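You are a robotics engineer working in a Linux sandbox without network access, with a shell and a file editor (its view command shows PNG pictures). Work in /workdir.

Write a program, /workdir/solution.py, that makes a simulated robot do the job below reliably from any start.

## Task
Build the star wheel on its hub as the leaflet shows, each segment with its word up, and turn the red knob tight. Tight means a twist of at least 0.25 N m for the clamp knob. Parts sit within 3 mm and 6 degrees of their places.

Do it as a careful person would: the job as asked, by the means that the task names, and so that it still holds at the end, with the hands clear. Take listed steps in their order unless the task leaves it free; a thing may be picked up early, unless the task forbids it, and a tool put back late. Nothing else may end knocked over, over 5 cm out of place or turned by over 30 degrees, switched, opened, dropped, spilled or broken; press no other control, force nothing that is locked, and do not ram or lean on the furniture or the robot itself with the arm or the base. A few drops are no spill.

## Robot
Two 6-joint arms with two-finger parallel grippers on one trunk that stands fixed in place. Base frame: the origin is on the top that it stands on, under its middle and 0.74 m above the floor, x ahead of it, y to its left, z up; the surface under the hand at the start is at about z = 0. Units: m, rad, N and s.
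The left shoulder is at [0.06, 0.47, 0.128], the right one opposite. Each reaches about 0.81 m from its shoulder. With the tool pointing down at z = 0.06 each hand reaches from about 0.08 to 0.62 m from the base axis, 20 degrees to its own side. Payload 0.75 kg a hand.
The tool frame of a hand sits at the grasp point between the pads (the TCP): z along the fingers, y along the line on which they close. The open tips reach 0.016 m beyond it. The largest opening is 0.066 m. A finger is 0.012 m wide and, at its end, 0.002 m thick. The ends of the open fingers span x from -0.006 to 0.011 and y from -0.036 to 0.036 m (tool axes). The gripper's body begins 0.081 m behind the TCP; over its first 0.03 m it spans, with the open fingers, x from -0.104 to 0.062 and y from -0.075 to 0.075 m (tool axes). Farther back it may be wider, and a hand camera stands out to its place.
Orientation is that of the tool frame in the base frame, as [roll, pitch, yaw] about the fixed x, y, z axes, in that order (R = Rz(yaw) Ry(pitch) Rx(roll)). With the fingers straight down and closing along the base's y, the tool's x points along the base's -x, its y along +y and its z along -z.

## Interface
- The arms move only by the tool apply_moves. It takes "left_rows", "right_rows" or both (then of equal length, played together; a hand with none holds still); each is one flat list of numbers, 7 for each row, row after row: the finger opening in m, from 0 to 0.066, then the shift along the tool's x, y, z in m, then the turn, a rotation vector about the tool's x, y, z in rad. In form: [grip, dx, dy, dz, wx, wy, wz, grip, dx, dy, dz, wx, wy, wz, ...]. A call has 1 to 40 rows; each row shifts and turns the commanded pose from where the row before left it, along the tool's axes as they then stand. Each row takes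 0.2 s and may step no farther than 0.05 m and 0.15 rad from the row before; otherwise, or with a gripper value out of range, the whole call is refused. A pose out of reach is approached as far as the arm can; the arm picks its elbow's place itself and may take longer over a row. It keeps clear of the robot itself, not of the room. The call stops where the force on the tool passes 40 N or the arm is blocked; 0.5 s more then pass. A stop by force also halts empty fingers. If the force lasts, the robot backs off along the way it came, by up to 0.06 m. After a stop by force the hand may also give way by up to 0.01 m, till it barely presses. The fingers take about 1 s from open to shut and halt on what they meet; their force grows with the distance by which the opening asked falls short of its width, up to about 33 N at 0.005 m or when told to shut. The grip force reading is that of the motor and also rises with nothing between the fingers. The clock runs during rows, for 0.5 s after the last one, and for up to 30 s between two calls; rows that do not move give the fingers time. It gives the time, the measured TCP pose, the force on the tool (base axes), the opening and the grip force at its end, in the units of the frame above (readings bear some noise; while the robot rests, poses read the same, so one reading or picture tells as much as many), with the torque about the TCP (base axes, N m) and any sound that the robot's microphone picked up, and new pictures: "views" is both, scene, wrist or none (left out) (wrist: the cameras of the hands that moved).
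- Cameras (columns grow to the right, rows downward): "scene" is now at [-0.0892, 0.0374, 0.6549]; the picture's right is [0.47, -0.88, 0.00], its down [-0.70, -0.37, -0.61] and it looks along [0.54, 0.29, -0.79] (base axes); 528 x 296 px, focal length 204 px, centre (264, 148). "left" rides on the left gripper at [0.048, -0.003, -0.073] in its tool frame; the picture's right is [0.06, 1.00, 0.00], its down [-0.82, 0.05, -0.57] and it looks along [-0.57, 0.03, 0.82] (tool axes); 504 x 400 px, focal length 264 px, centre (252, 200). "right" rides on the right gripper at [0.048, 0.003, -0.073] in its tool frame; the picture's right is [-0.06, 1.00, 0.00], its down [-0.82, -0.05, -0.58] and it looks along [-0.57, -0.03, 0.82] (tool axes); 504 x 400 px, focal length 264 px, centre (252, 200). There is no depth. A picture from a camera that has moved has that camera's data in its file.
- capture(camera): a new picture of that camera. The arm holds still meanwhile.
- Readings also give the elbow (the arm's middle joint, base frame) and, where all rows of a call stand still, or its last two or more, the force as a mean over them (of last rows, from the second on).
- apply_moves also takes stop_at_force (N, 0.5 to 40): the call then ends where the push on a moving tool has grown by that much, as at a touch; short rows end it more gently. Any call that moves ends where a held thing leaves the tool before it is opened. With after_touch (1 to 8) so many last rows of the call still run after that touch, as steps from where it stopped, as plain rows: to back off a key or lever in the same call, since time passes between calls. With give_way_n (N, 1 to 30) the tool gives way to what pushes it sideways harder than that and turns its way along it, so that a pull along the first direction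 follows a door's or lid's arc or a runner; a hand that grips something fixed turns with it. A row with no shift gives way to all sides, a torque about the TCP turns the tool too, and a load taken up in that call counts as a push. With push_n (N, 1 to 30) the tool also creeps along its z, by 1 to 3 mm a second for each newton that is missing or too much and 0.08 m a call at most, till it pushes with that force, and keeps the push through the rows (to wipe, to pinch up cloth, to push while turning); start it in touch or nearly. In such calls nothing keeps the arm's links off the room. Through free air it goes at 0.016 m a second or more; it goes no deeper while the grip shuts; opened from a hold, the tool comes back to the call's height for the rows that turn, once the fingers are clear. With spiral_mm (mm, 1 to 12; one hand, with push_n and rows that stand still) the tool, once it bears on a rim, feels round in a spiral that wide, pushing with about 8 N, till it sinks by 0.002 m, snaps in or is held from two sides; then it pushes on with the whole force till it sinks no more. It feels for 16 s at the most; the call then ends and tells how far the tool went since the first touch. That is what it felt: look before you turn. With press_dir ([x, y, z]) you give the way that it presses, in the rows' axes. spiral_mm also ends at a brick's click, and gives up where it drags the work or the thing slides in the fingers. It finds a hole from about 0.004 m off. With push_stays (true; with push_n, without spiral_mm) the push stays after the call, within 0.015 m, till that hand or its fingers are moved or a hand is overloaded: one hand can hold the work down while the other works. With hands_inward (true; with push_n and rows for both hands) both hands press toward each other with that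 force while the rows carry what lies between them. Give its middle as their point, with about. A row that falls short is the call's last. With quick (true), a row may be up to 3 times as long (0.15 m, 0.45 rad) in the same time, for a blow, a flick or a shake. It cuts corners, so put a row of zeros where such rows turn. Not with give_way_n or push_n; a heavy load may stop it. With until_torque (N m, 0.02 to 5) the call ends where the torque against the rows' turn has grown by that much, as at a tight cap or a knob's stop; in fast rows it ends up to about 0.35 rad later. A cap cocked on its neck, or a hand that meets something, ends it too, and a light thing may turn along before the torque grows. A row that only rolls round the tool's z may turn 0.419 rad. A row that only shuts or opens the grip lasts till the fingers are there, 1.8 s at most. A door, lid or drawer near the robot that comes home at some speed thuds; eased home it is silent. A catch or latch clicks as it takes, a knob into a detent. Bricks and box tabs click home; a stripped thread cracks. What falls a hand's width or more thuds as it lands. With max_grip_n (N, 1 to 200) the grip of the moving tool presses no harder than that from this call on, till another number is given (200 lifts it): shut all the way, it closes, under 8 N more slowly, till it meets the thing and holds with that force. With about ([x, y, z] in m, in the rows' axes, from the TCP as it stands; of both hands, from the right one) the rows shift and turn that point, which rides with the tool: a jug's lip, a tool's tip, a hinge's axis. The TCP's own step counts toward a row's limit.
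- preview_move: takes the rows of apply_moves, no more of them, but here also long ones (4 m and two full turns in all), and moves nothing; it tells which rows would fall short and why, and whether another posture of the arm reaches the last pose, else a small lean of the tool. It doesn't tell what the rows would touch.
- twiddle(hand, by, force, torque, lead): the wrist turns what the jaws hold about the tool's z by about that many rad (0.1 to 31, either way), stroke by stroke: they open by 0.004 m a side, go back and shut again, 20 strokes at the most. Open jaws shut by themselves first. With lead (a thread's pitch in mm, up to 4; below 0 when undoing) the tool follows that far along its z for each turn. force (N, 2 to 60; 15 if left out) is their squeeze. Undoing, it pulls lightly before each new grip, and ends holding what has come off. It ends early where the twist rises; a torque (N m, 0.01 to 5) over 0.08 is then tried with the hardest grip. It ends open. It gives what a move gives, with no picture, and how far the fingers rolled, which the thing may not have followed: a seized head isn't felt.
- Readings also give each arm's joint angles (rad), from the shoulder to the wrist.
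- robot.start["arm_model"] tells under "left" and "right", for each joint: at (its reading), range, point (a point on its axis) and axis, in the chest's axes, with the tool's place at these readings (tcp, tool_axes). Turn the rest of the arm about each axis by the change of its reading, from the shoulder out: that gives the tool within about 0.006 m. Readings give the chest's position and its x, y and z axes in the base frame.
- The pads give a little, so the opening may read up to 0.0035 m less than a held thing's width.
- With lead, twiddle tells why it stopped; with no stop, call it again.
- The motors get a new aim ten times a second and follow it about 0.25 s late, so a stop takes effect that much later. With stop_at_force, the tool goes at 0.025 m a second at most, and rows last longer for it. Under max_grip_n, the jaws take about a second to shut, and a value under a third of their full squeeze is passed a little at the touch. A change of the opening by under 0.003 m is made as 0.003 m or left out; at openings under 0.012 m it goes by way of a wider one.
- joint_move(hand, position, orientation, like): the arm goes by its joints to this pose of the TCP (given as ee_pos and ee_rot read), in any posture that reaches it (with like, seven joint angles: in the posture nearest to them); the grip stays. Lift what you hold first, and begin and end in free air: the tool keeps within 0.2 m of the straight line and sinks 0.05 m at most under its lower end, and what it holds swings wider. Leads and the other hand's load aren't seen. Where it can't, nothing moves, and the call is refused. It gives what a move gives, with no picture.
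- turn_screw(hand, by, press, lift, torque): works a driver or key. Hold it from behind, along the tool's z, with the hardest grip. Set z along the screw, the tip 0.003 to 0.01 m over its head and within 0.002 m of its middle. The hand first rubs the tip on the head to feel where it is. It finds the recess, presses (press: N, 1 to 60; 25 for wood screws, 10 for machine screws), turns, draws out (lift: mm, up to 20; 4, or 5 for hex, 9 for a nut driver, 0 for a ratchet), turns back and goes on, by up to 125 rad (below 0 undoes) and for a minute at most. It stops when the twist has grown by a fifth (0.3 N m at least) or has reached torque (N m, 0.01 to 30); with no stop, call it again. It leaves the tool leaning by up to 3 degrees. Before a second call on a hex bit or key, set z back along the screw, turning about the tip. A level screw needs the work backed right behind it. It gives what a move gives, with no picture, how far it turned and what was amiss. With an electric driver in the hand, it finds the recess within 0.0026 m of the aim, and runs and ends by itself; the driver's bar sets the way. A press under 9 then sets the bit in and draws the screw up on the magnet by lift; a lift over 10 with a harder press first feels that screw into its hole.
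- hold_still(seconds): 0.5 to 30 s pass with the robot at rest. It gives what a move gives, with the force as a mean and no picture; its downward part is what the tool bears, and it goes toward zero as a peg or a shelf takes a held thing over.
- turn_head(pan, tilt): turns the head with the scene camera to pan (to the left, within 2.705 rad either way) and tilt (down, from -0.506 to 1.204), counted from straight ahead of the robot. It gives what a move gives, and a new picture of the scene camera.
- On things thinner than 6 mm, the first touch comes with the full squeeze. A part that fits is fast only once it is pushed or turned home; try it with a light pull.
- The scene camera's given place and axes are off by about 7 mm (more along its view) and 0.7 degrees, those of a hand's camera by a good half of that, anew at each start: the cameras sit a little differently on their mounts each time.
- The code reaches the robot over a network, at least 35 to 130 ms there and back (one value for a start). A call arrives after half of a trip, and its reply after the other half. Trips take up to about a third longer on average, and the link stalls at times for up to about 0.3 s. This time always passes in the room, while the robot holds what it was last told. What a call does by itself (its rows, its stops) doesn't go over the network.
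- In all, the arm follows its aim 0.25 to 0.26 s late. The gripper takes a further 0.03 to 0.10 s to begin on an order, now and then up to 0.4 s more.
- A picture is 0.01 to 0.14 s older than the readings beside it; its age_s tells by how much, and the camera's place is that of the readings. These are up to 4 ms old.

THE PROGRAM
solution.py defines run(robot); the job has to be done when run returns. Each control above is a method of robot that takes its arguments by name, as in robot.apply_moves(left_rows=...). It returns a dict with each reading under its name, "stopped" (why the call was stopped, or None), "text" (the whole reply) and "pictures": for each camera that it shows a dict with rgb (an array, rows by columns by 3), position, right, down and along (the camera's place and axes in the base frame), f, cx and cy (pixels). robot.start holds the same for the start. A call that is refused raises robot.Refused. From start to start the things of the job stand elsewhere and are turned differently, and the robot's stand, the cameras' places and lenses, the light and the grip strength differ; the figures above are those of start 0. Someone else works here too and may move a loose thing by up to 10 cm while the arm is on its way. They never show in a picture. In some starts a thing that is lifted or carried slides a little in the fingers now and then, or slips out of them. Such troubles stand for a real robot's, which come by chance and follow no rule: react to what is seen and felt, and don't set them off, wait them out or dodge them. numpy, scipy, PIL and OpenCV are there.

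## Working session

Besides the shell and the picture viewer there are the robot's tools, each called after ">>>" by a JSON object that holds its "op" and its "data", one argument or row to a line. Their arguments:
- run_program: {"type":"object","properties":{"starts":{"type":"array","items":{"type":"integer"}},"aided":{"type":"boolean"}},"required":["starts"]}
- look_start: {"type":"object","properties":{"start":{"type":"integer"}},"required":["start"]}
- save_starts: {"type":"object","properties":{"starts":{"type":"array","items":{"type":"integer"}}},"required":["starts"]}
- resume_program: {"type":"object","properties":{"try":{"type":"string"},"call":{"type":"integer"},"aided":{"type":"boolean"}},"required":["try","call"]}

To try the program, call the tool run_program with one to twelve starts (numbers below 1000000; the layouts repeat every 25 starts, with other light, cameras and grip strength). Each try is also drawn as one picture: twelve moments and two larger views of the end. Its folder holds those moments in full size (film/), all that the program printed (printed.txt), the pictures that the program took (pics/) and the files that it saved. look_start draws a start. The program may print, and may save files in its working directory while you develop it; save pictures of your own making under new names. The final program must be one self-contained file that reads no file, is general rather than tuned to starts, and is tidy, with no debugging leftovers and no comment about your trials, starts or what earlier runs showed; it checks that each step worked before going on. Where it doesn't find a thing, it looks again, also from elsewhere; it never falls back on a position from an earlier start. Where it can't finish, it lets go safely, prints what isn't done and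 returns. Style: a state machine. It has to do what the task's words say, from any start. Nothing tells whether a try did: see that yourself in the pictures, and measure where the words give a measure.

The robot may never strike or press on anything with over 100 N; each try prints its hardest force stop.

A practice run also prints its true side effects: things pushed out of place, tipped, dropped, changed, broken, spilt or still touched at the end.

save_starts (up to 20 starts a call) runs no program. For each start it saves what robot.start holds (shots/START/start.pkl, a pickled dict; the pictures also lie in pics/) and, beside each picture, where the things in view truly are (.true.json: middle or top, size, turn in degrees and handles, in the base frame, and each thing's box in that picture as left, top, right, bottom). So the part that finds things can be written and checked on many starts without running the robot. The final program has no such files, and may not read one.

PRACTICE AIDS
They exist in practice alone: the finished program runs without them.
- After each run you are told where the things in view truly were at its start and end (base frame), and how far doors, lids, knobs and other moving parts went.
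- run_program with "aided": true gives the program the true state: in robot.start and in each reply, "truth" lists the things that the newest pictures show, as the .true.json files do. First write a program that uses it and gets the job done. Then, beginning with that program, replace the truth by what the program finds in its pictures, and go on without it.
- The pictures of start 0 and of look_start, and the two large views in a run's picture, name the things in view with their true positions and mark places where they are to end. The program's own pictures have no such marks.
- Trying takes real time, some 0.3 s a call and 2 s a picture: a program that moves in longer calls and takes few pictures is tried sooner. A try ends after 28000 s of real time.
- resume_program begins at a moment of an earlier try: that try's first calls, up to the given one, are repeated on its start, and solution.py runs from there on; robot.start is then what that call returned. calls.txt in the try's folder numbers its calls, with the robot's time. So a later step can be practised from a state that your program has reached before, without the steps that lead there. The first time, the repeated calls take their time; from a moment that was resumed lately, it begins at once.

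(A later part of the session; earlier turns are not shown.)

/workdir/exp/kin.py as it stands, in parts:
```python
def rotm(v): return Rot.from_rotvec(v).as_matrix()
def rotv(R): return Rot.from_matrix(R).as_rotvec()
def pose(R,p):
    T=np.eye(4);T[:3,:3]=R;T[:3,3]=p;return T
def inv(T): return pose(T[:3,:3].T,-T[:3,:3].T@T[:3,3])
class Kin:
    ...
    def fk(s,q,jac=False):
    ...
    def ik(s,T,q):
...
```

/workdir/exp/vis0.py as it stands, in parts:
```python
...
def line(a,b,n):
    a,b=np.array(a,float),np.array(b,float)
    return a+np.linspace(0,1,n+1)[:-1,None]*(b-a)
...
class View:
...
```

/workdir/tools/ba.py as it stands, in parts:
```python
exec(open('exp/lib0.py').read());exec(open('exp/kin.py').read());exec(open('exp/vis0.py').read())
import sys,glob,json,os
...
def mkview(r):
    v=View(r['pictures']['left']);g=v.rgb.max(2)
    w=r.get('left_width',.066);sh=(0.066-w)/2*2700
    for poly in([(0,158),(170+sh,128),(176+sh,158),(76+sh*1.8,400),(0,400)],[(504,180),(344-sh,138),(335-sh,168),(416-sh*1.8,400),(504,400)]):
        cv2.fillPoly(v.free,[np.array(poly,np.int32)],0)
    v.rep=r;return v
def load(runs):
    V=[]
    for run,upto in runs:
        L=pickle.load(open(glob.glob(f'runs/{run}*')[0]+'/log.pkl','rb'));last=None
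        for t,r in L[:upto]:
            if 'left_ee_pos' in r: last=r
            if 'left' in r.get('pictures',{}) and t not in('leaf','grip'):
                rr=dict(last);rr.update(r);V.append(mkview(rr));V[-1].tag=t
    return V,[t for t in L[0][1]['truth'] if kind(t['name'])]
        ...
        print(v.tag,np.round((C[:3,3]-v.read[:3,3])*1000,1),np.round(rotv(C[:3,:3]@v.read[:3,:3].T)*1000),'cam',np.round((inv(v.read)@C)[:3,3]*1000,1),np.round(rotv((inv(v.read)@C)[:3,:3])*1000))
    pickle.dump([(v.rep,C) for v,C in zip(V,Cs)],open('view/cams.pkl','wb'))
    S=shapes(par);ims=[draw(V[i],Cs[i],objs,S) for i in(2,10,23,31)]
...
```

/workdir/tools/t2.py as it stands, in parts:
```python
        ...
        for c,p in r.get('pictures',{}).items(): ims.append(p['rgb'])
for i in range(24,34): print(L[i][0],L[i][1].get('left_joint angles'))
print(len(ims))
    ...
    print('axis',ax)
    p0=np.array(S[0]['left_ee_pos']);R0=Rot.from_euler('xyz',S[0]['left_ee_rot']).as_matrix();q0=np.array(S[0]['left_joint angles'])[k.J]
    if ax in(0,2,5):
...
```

```bash
cd /workdir; cat > tools/kfit.py <<'E'
exec(open('exp/lib0.py').read());exec(open('exp/kin.py').read());exec(open('exp/vis0.py').read())
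from scipy.optimize import least_squares
D=pickle.load(open('view/cams.pkl','rb'))
k=Kin(pickle.load(open('shots/0/start.pkl','rb')))
def dpose(d): return pose(rotm(d[3:]),d[:3])
rows=[]
for r,C in D:
    T=pose(Rot.from_euler('xyz',r['left_ee_rot']).as_matrix(),r['left_ee_pos']);q=np.array(r['left_joint angles'])[k.J]
    q2,_=k.ik(T,q);v=View(r['pictures']['left'])
    e=k.ik(r['cmd'],q)[0]-q2 if 'cmd' in r else np.zeros(6)
    rows.append((q2,T,v.read,C,e));X=inv(T)@v.read
M=np.mean([inv(T)@rd for q,T,rd,C,e in rows],0);u,_,vv=np.linalg.svd(M[:3,:3]);M[:3,:3]=u@vv
print(M)
A=np.array([np.hstack([T[:3,:3],np.eye(3)]) for q,T,rd,C,e in rows]).reshape(-1,6);y=np.array([rd[:3,3]-T[:3,3] for q,T,rd,C,e in rows]).ravel()
x=np.linalg.lstsq(A,y)[0];print('cam in tool + base offset',x*1000,(A@x-y).std()*1000)
def grav(q):
    T,J=k.fk(q,True);w=T[:3,3]-0.1*T[:3,2]
    Jw=J[:3]+np.cross(J[3:].T,w-T[:3,3]).T
    return -Jw[2]
def model(x,q,e):
    return dpose(x[24:30])@k.fk(q+x[:6]+x[12:18]*grav(q)+x[18:24]*np.tanh(e/.003))@M@dpose(x[6:12])
def res(x,sig,pr=True):
    o=[]
    for q,T,rd,C,e in rows:
        P=model(x,q,e);c=C[:3,3]+.15*C[:3,2];p=P[:3,3]+.15*P[:3,2]
        o.append(np.r_[(p-c)/.0005,rotv(P[:3,:3]@C[:3,:3].T)/.004])
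    return np.r_[np.ravel(o),x/sig] if pr else np.array(o)*[.5,.5,.5,4,4,4]
for name,sg in [('off+mount',[.03,.01,1e-6,1e-6,1e-6]),('+base',[.03,.01,1e-6,1e-6,.01]),('+grav',[.03,.01,.05,1e-6,.01]),('+backlash',[.03,.01,.05,.01,.01])]:
    sig=np.repeat(sg,6);r=least_squares(res,np.zeros(30),args=(sig,),loss='soft_l1',x_scale=sig)
    R=res(r.x,sig,False);print(name,np.median(np.abs(R),0)*1.48);print((r.x*1000).reshape(5,6).round(1))
for a,(q,T,rd,C,e) in zip(R,rows): print(a.round(1),(e*1000).round())
E
python3 tools/kfit.py
```

```text
[[ 0.0605 -0.817  -0.5735  0.0474]
 [ 0.9982  0.0494  0.0349 -0.0024]
 [-0.0002 -0.5745  0.8185 -0.0729]
 [ 0.      0.      0.      1.    ]]
cam in tool + base offset [ 47.7563  -2.8417 -73.0751   0.8892   0.3194  -0.146 ] 0.15764012989064696
off+mount [0.4213 0.4503 0.4341 2.3925 1.2141 1.2306]
[[  6.    7.8 -11.2 -18.6  13.3   5.5]
 [ -1.6   3.3  -1.9  -4.   -4.8  -4. ]
 [ -0.   -0.    0.   -0.    0.   -0. ]
 [ -0.   -0.    0.    0.   -0.    0. ]
 [  0.   -0.   -0.    0.    0.   -0. ]]
+base [0.2709 0.1891 0.3343 1.7865 1.4591 0.8484]
[[  4.5   5.1 -10.  -19.1  14.4   4.7]
 [ -1.5   3.3  -2.1  -4.5  -5.2  -4.1]
 [ -0.    0.    0.   -0.    0.   -0. ]
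 [ -0.   -0.    0.    0.   -0.    0. ]
 [ -0.2  -0.7  -0.8   0.9   1.1  -0.4]]
+grav [0.1987 0.1776 0.3645 2.3022 1.4731 1.1426]
[[  4.7   0.4  -6.5 -19.5  14.    5. ]
 [ -1.5   3.2  -1.9  -4.1  -5.1  -4. ]
 [ -0.    7.   -7.5  -5.1  35.4  -0. ]
 [ -0.   -0.    0.    0.    0.   -0. ]
 [ -0.1  -0.9  -0.6   0.7   1.7  -0.5]]
+backlash [0.2697 0.1889 0.2294 2.0916 1.4754 1.0135]
[[  4.6   0.5  -6.4 -19.7  13.9   4.9]
 [ -1.5   3.3  -2.   -4.1  -5.   -4. ]
 [  0.    6.   -8.4  13.2  34.1  -0. ]
 [ -0.1  -0.9  -0.    0.7   0.   -0.1]
 [ -0.1  -0.9  -0.6   0.6   1.6  -0.5]]
[ 0.8 -1.5 -0.5  6.6  1.9  1.5] [0. 0. 0. 0. 0. 0.]
[-0.6  0.  -0.   0.3  1.8  2.2] [0. 0. 0. 0. 0. 0.]
[ 0.2 -0.  -0.2 -1.4  1.2 -0.3] [0. 0. 0. 0. 0. 0.]
[ 0.   0.2  0.  -1.8  1.9 -0.3] [0. 0. 0. 0. 0. 0.]
[ 0.4  0.  -0.  -1.3 -0.5  2.7] [0. 0. 0. 0. 0. 0.]
[-0.3 -0.  -0.1 -3.6 -0.1 -0.1] [0. 0. 0. 0. 0. 0.]
[ 0.8 -1.5 -0.5  6.6  1.9  1.5] [0. 0. 0. 0. 0. 0.]
[ 0.1 -0.  -0.1  0.3 -0.4  1.3] [  2. -22.  -2.  -1.  -2.  -8.]
[ 0.1 -0.   0.2  1.2 -3.9  0.4] [ -0.   1. -23.   5.   3.   0.]
[ 0.1  0.2 -0.1 -1.7 -0.4 -0.7] [  3.  -4. -22.  -2.   7.   3.]
[ 0.2 -0.   0.2  0.7  0.2 -0.4] [ -3. -28.   8.   7. -10.  -2.]
[ 0.   0.2 -0.5 -1.8 -0.1  0.9] [  8. -10. -16.  -3.   4.   6.]
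[0.  0.3 0.4 0.9 0.5 0.8] [ -8. -25.   4.  11.  -5. -16.]
[ 0.   0.3 -0.2 -0.9 -0.1 -0.2] [ -7.  -6. -20.   8.   8.   5.]
[ -1.   -1.2   2.4  35.5 -12.4 -12.8] [  7. -19.  -0. -11. -10.   9.]
[-0.1  0.1  0.1 -1.9 -0.9 -0.5] [ -7.  -8. -15.   6.   0.   4.]
[-0.   0.   0.3 -1.8 -0.  -0.3] [ 4. -3. -9. -4. 13.  5.]
[-0.2  0.1 -0.2 -0.4 -1.  -0.1] [ -3. -23.  -1.   7.  -3.  -3.]
[ 0.1  0.1 -0.6 -2.6 -2.  -0.9] [  5.  -1. -24.  -7.   6.   4.]
[ 0.1 -0.  -0.  -0.4  1.   1.9] [  10.   -3.   27. -897.   -1.  901.]
[-0.   0.1  0.4  1.  -0.7  0.2] [  -4.   -1.   14. -716.  -29.  712.]
[-0.2 -0.   0.1 -4.2 -0.2  1.4] [-14. -20.  11.  10. -43. -19.]
[-0.3 -0.2  0.1 -2.3  0.1  0.6] [ -3. -28.  31.  10. -57.  -9.]
[ 0.1  0.   0.4 -0.7 -1.1  0.5] [-20.  -2.  24.  44. -48. -61.]
[ 0.8 -1.5 -0.5  6.6  1.9  1.5] [0. 0. 0. 0. 0. 0.]
[ 0.   0.  -0.2 -2.3  1.5 -0.5] [ 2. -6. -9. 14. -1. -4.]
[-0.2  0.1  0.1 -0.4  0.8  0.3] [  4. -23.   4.  11.  -6.   3.]
[ 0.2 -0.1  0.3 -0.9 -1.7  1.5] [ -8.  -2.  -4.  20.  -2. -14.]
[ 0.2  0.   0.1 -4.9  0.4 -2. ] [  2.  -1. -15.  15.   0.  -3.]
[ 0.2  0.2 -0.3  1.2  0.7 -0.4] [  6. -34.  10.  10. -11.   6.]
[ 0.   0.2 -0.1  0.3 -1.5 -0.5] [ -4. -21.   6.  37.  -7. -30.]
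[ -0.4   0.2   0.    0.3 -12.6  -0.2] [ -3. -12.  20.  11. -16.   2.]
[-0.5  0.3 -0.1  0.8 -7.7  2.4] [  5. -25.   4.   8.  -6.   3.]
[-0.1  0.9  0.   3.1  0.1  1.4] [ -7. -22.  14.  32.  -9. -23.]
[ -5.   -9.2   3.4 -15.9 -13.6 -25.7] [ -4.   1.  16.  51.   8. -43.]
```

```bash
cd /workdir; cat > tools/t6.py <<'E'
exec(open('exp/lib0.py').read());exec(open('exp/kin.py').read())
import cv2
L=pickle.load(open('runs/005_start0/log.pkl','rb'));k=Kin(L[0][1])
T=lambda r:pose(Rot.from_euler('xyz',r['left_ee_rot']).as_matrix(),r['left_ee_pos'])
fix=T(L[40][1])@inv(L[40][1]['cmd'])
Q=[];C=[];R=[]
for t,r in L:
    if t.startswith('id'):
        q=np.array(r['left_joint angles'])[k.J];R.append(q);Q.append(k.ik(T(r),q)[0]);C.append(k.ik(fix@r['cmd'],q)[0])
Q=np.array(Q);C=np.array(C);R=np.array(R);print(Q[0],(R-Q).std(0)*1000,(R-Q).mean(0)*1000)
im=np.full((1500,1700,3),255,np.uint8)
for j in range(6):
    y0=125+250*j
    for g in range(-40,41,10): cv2.line(im,(0,y0-g*3),(1700,y0-g*3),(220,220,220) if g else (120,120,120))
    for A,col in(((C[:,j]-C[0,j]),(255,0,0)),((Q[:,j]-C[0,j]),(0,150,0)),((C-Q)[:,j],(0,0,255))):
        pts=np.c_[np.arange(len(A))*10+20,y0-A*3000].astype(np.int32);cv2.polylines(im,[pts],False,col,1,cv2.LINE_AA)
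        for p in pts: cv2.circle(im,tuple(p),2,col,-1)
cv2.imwrite('view/a.png',im)
E
python3 tools/t6.py
```

```text
[ 0.0773  0.0129  1.8691 -0.0151  1.3228  0.6222] [0.7833 0.739  0.8486 0.7944 1.0185 0.9942] [ 0.2429 -0.3626  0.4806 -0.1847 -0.3786  0.214 ]
```

View /workdir/view/a.png

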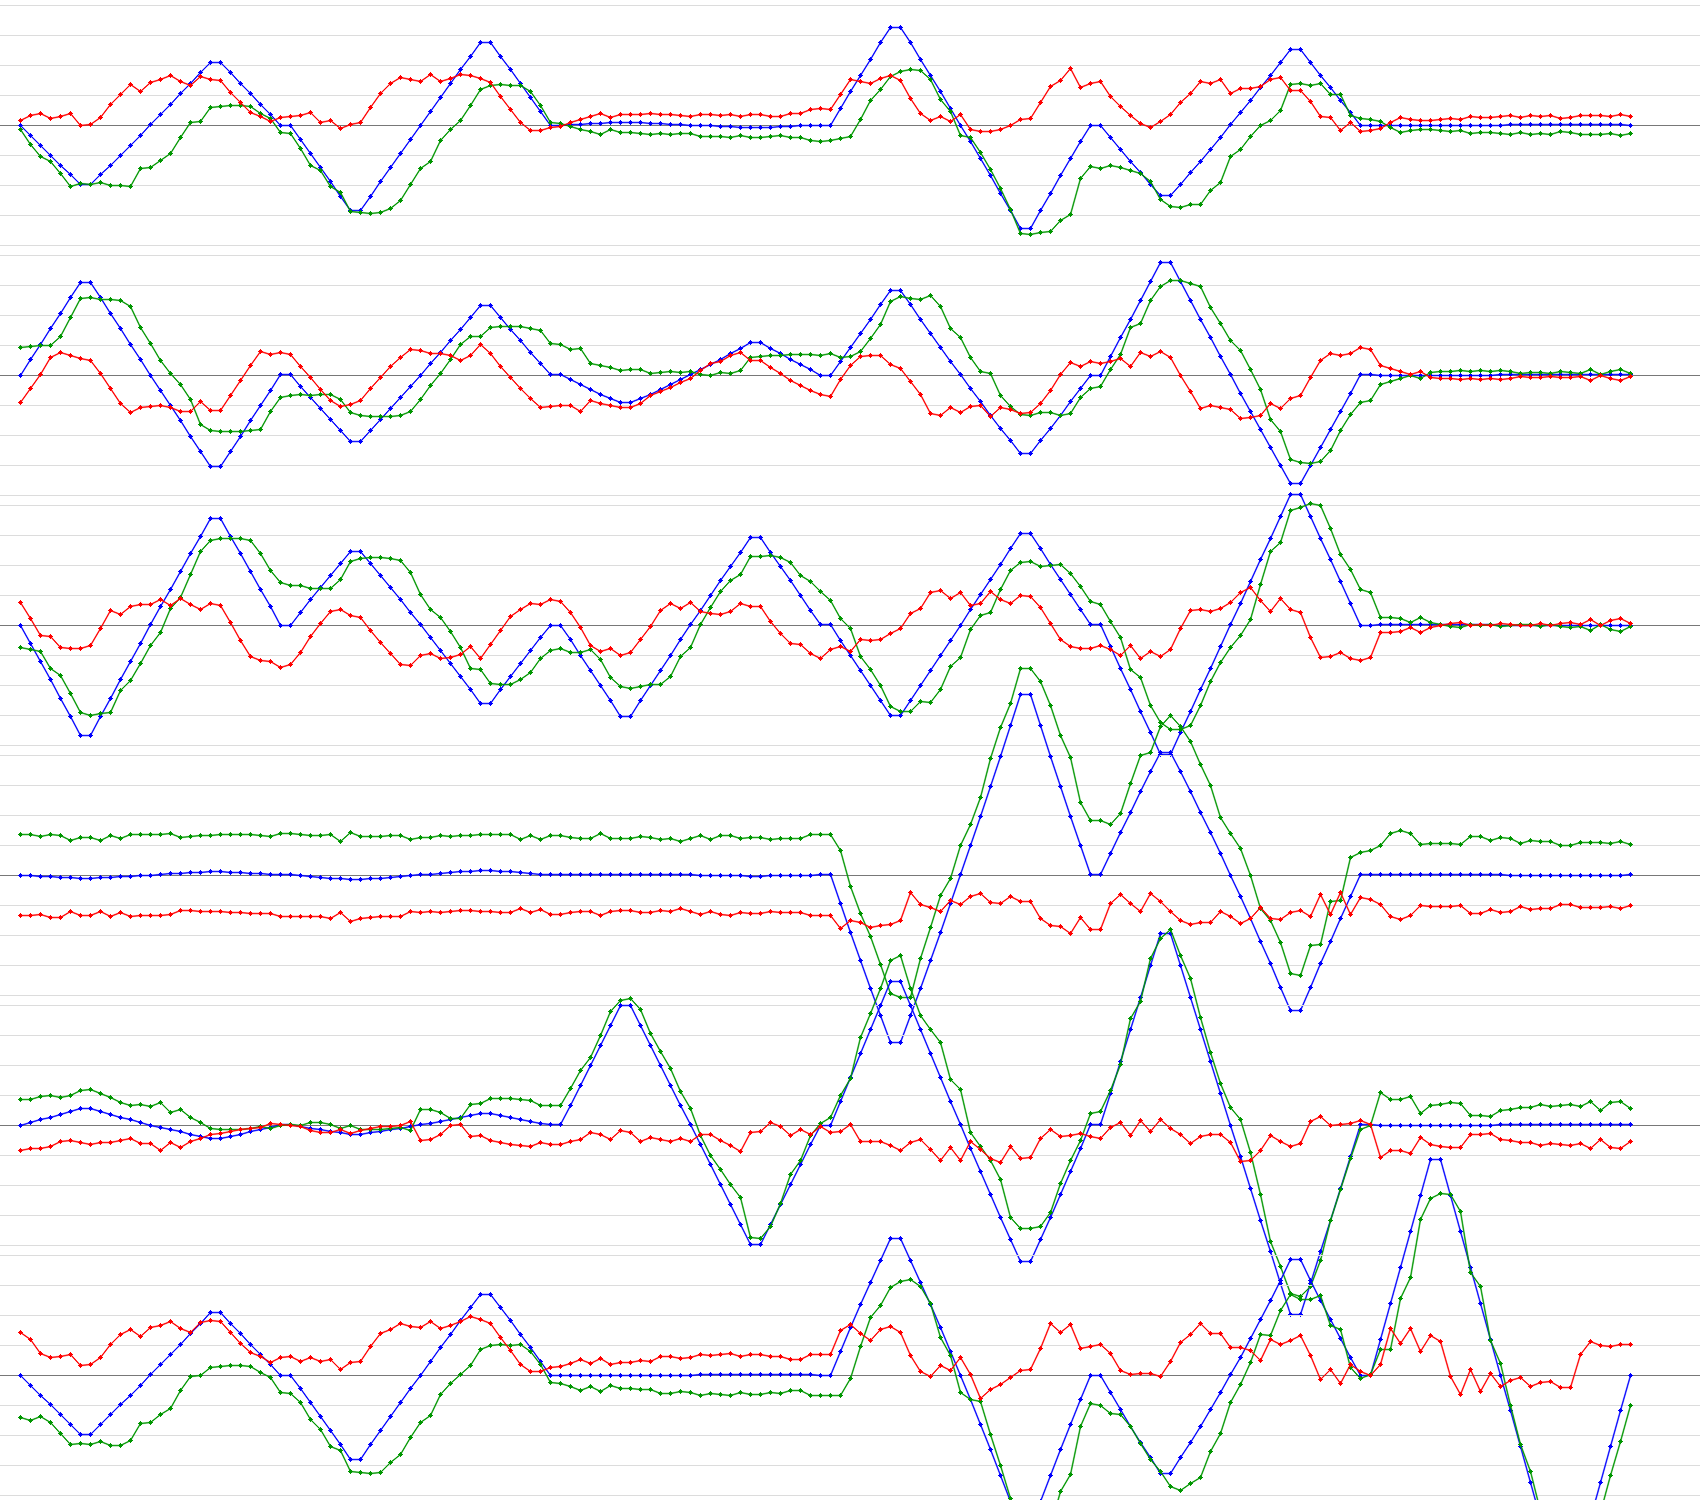

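```bash
cd /workdir; ls -la . exp tools view runs; cat exp/lib0.py exp/kin.py exp/lib1.py
```

```text
.:
total 44
drwxr-xr-x  9 agent agent 4096 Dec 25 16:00 .
drwxr-xr-x 22 root  root  4096 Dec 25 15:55 ..
drwxr-xr-x  2 agent agent 4096 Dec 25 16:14 exp
drwxr-xr-x  2 agent agent 4096 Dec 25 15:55 pics
drwxr-xr-x  6 agent agent 4096 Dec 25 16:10 runs
drwxr-xr-x 32 agent agent 4096 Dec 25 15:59 shots
-rw-r--r--  1 agent agent 6175 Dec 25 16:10 solution.py
drwxr-xr-x  3 agent agent 4096 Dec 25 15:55 start0
drwxr-xr-x  2 agent agent 4096 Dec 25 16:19 tools
drwxr-xr-x  2 agent agent 4096 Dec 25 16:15 view

exp:
total 40
drwxr-xr-x 2 agent agent 4096 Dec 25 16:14 .
drwxr-xr-x 9 agent agent 4096 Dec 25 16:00 ..
-rw-r--r-- 1 agent agent  798 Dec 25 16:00 e1.py
-rw-r--r-- 1 agent agent 1817 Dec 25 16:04 e2.py
-rw-r--r-- 1 agent agent 1229 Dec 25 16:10 e3.py
-rw-r--r-- 1 agent agent 1339 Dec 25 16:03 kin.py
-rw-r--r-- 1 agent agent 1870 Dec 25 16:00 lib0.py
-rw-r--r-- 1 agent agent 1737 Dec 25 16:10 lib1.py
-rw-r--r-- 1 agent agent 5557 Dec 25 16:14 vis0.py

runs:
total 24
drwxr-xr-x 6 agent agent 4096 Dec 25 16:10 .
drwxr-xr-x 9 agent agent 4096 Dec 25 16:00 ..
drwxr-xr-x 3 agent agent 4096 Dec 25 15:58 002_start1
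drwxr-xr-x 4 agent agent 4096 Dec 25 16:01 004_start0
drwxr-xr-x 4 agent agent 4096 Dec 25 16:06 005_start0
drwxr-xr-x 4 agent agent 4096 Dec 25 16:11 006_start0

tools:
total 56
drwxr-xr-x 2 agent agent 4096 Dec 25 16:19 .
drwxr-xr-x 9 agent agent 4096 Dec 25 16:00 ..
-rw-r--r-- 1 agent agent 7016 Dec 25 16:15 ba.py
-rw-r--r-- 1 agent agent 1852 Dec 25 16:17 kfit.py
-rw-r--r-- 1 agent agent  710 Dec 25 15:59 lay.py
-rw-r--r-- 1 agent agent 1472 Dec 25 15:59 lay2.py
-rw-r--r-- 1 agent agent  614 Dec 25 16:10 mont.py
-rw-r--r-- 1 agent agent  932 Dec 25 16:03 t1.py
-rw-r--r-- 1 agent agent 1229 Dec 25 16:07 t2.py
-rw-r--r-- 1 agent agent 1243 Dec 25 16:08 t3.py
-rw-r--r-- 1 agent agent 1542 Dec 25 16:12 t4.py
-rw-r--r-- 1 agent agent  559 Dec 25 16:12 t5.py
-rw-r--r-- 1 agent agent 1014 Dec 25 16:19 t6.py

view:
total 34148
drwxr-xr-x 2 agent agent     4096 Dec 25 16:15 .
drwxr-xr-x 9 agent agent     4096 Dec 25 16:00 ..
-rw-r--r-- 1 agent agent   363438 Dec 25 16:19 a.png
-rw-r--r-- 1 agent agent  2252970 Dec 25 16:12 b.png
-rw-r--r-- 1 agent agent 25016543 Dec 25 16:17 cams.pkl
-rw-r--r-- 1 agent agent   242169 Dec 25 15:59 lay.png
-rw-r--r-- 1 agent agent     1226 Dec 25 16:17 par.json
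-rw-r--r-- 1 agent agent  3471679 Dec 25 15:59 scenes0.png
-rw-r--r-- 1 agent agent  3595473 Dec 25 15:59 scenes1.png
import numpy as np, pickle, time
from scipy.spatial.transform import Rotation as Rot
np.set_printoptions(precision=4, suppress=True, linewidth=200)
DOWN = np.diag([-1.0, 1.0, -1.0])
def Rz(a): return Rot.from_rotvec([0,0,a]).as_matrix()
def Ry(a): return Rot.from_rotvec([0,a,0]).as_matrix()
def Rx(a): return Rot.from_rotvec([a,0,0]).as_matrix()
class Arm:
    def __init__(s, robot, side='left'):
        s.r=robot; s.side=side; s.log=[]; s.take(robot.start,'start'); s.grip=0.066
    def take(s, rep, tag=''):
        s.rep=rep
        if s.side+'_ee_pos' in rep:
            s.p=np.array(rep[s.side+'_ee_pos']); s.R=Rot.from_euler('xyz',rep[s.side+'_ee_rot']).as_matrix()
        s.log.append((tag,rep))
        return rep
    def show(s,tag=''):
        r=s.rep;k=s.side
        print(tag,'t',r.get('clock'),'p',r.get(k+'_ee_pos'),'rot',r.get(k+'_ee_rot'),'F',r.get(k+'_force'),'T',r.get(k+'_ft_torque'),'w',r.get(k+'_width'),r.get(k+'_grip_force'),'q',r.get(k+'_joint angles'),'STOP' ,r.get('stopped'))
    def rows(s,p0,R0,p,R,step=0.04,ang=0.12,grip=None):
        g=s.grip if grip is None else grip
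        rv=Rot.from_matrix(R0.T@R).as_rotvec()
        n=int(max(1,np.ceil(np.linalg.norm(p-p0)/step),np.ceil(np.linalg.norm(rv)/ang)))
        out=[];Rc=R0
        for i in range(n):
            out+= [g,*(Rc.T@(p-p0)/n),*(rv/n)]
            Rc=Rc@Rot.from_rotvec(rv/n).as_matrix()
        return [float(x) for x in out]
    def go(s,p,R,tag='',views='none',step=0.04,ang=0.12,**kw):
        p=np.array(p,float)
        rows=s.rows(s.p,s.R,p,R,step,ang)
        if views!='none': kw['views']=views
        rep=s.r.apply_moves(**{s.side+'_rows':rows},**kw)
        s.take(rep,tag)
        print('   want',p,'err',s.p-p,'roterr',Rot.from_matrix(s.R@R.T).as_rotvec())
        s.show(tag)
        return rep
    def save(s): pickle.dump(s.log,open('log.pkl','wb'))
def rotm(v): return Rot.from_rotvec(v).as_matrix()
def rotv(R): return Rot.from_matrix(R).as_rotvec()
def pose(R,p):
    T=np.eye(4);T[:3,:3]=R;T[:3,3]=p;return T
def inv(T): return pose(T[:3,:3].T,-T[:3,:3].T@T[:3,3])
class Kin:
    J=[0,1,3,4,5,6]
    def __init__(s,start,side='left'):
        m=start['arm_model'][side];c=np.array(start['chest position'])
        s.at=np.array(m['at'])[s.J];s.pt=np.array(m['point'])[s.J]+c;s.ax=np.array(m['axis'])[s.J]
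        s.ax/=np.linalg.norm(s.ax,axis=1)[:,None]
        s.rng=np.array(m['range'])[s.J]
        u,_,v=np.linalg.svd(np.array(m['tool_axes']).T)
        s.T0=pose(u@v,np.array(m['tcp'])+c)
    def fk(s,q,jac=False):
        T=np.eye(4);A=[];P=[]
        for a,p,d in zip(s.ax,s.pt,q-s.at):
            A.append(T[:3,:3]@a);P.append(T[:3,:3]@p+T[:3,3])
            R=rotm(a*d);T=T@pose(R,p-R@p)
        T=T@s.T0
        if not jac: return T
        A=np.array(A);P=np.array(P)
        return T,np.vstack([np.cross(A,T[:3,3]-P).T,A.T])
    def ik(s,T,q):
        q=np.array(q,float)
        for _ in range(60):
            F,J=s.fk(q,True)
            e=np.r_[T[:3,3]-F[:3,3],rotv(T[:3,:3]@F[:3,:3].T)]
            if np.abs(e).max()<1e-6: break
            d=np.linalg.solve(J.T@J+1e-6*np.eye(6),J.T@e)
            q+=d*min(1,0.3/np.abs(d).max())
        return q,np.abs(e).max()
class Arm2(Arm):
    def __init__(s,robot,side='left'):
        super().__init__(robot,side);s.cmd=pose(s.R,s.p);s.k=Kin(robot.start,side)
    def jm(s,T,tag='jm'):
        rep=s.r.joint_move(hand=s.side,position=[float(x) for x in T[:3,3]],orientation=[float(x) for x in Rot.from_matrix(T[:3,:3]).as_euler('xyz')])
        s.take(rep,tag);s.cmd=pose(s.R,s.p);rep['cmd']=s.cmd.copy();s.pr(tag);return rep
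    def pr(s,tag):
        r=s.rep;k=s.side
        ex=[l for l in r['text'].split('\n') if not l.startswith(('clock','left_','right_','chest','head','left joints allow','right joints allow','taken','stops so'))]
        print(tag,'t',r['clock'],'p',s.p,'err',np.round((s.p-s.cmd[:3,3])*1000,1),np.round(rotv(s.R@s.cmd[:3,:3].T)*1000),'F',r[k+'_force'],r[k+'_ft_torque'],'w',r[k+'_width'],r[k+'_grip_force'],*ex)
    def to(s,T,tag='',views=None,step=0.04,ang=0.12,quiet=False,hold=0,**kw):
        rows=s.rows(s.cmd[:3,3],s.cmd[:3,:3],T[:3,3],T[:3,:3],step,ang)+[s.grip,0,0,0,0,0,0]*hold
        if views: kw['views']=views
        rep=s.r.apply_moves(**{s.side+'_rows':rows},**kw)
        s.take(rep,tag)
        s.cmd=T.copy()
        if rep['stopped'] or 'out of reach' in rep['text']: s.cmd=pose(s.R,s.p);quiet=False
        rep['cmd']=s.cmd.copy()
        if not quiet: s.pr(tag)
        return rep
    def snap(s,tag,cam=None):
        last=s.rep
        rep=dict(last);rep.update(s.r.capture(camera=cam or s.side));rep['cmd']=s.cmd.copy();s.log.append((tag,rep));return rep
def look(target,dist,yaw,tilt):
    "tool pose whose camera sees target a bit above the fingertips"
    R=Rz(yaw)@Ry(tilt)@DOWN
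    cam=np.array([0.048,-0.003,-0.073]);d=np.array([-0.30,0.01,0.954])
    return pose(R,np.array(target)-R@(cam+d*dist))
```

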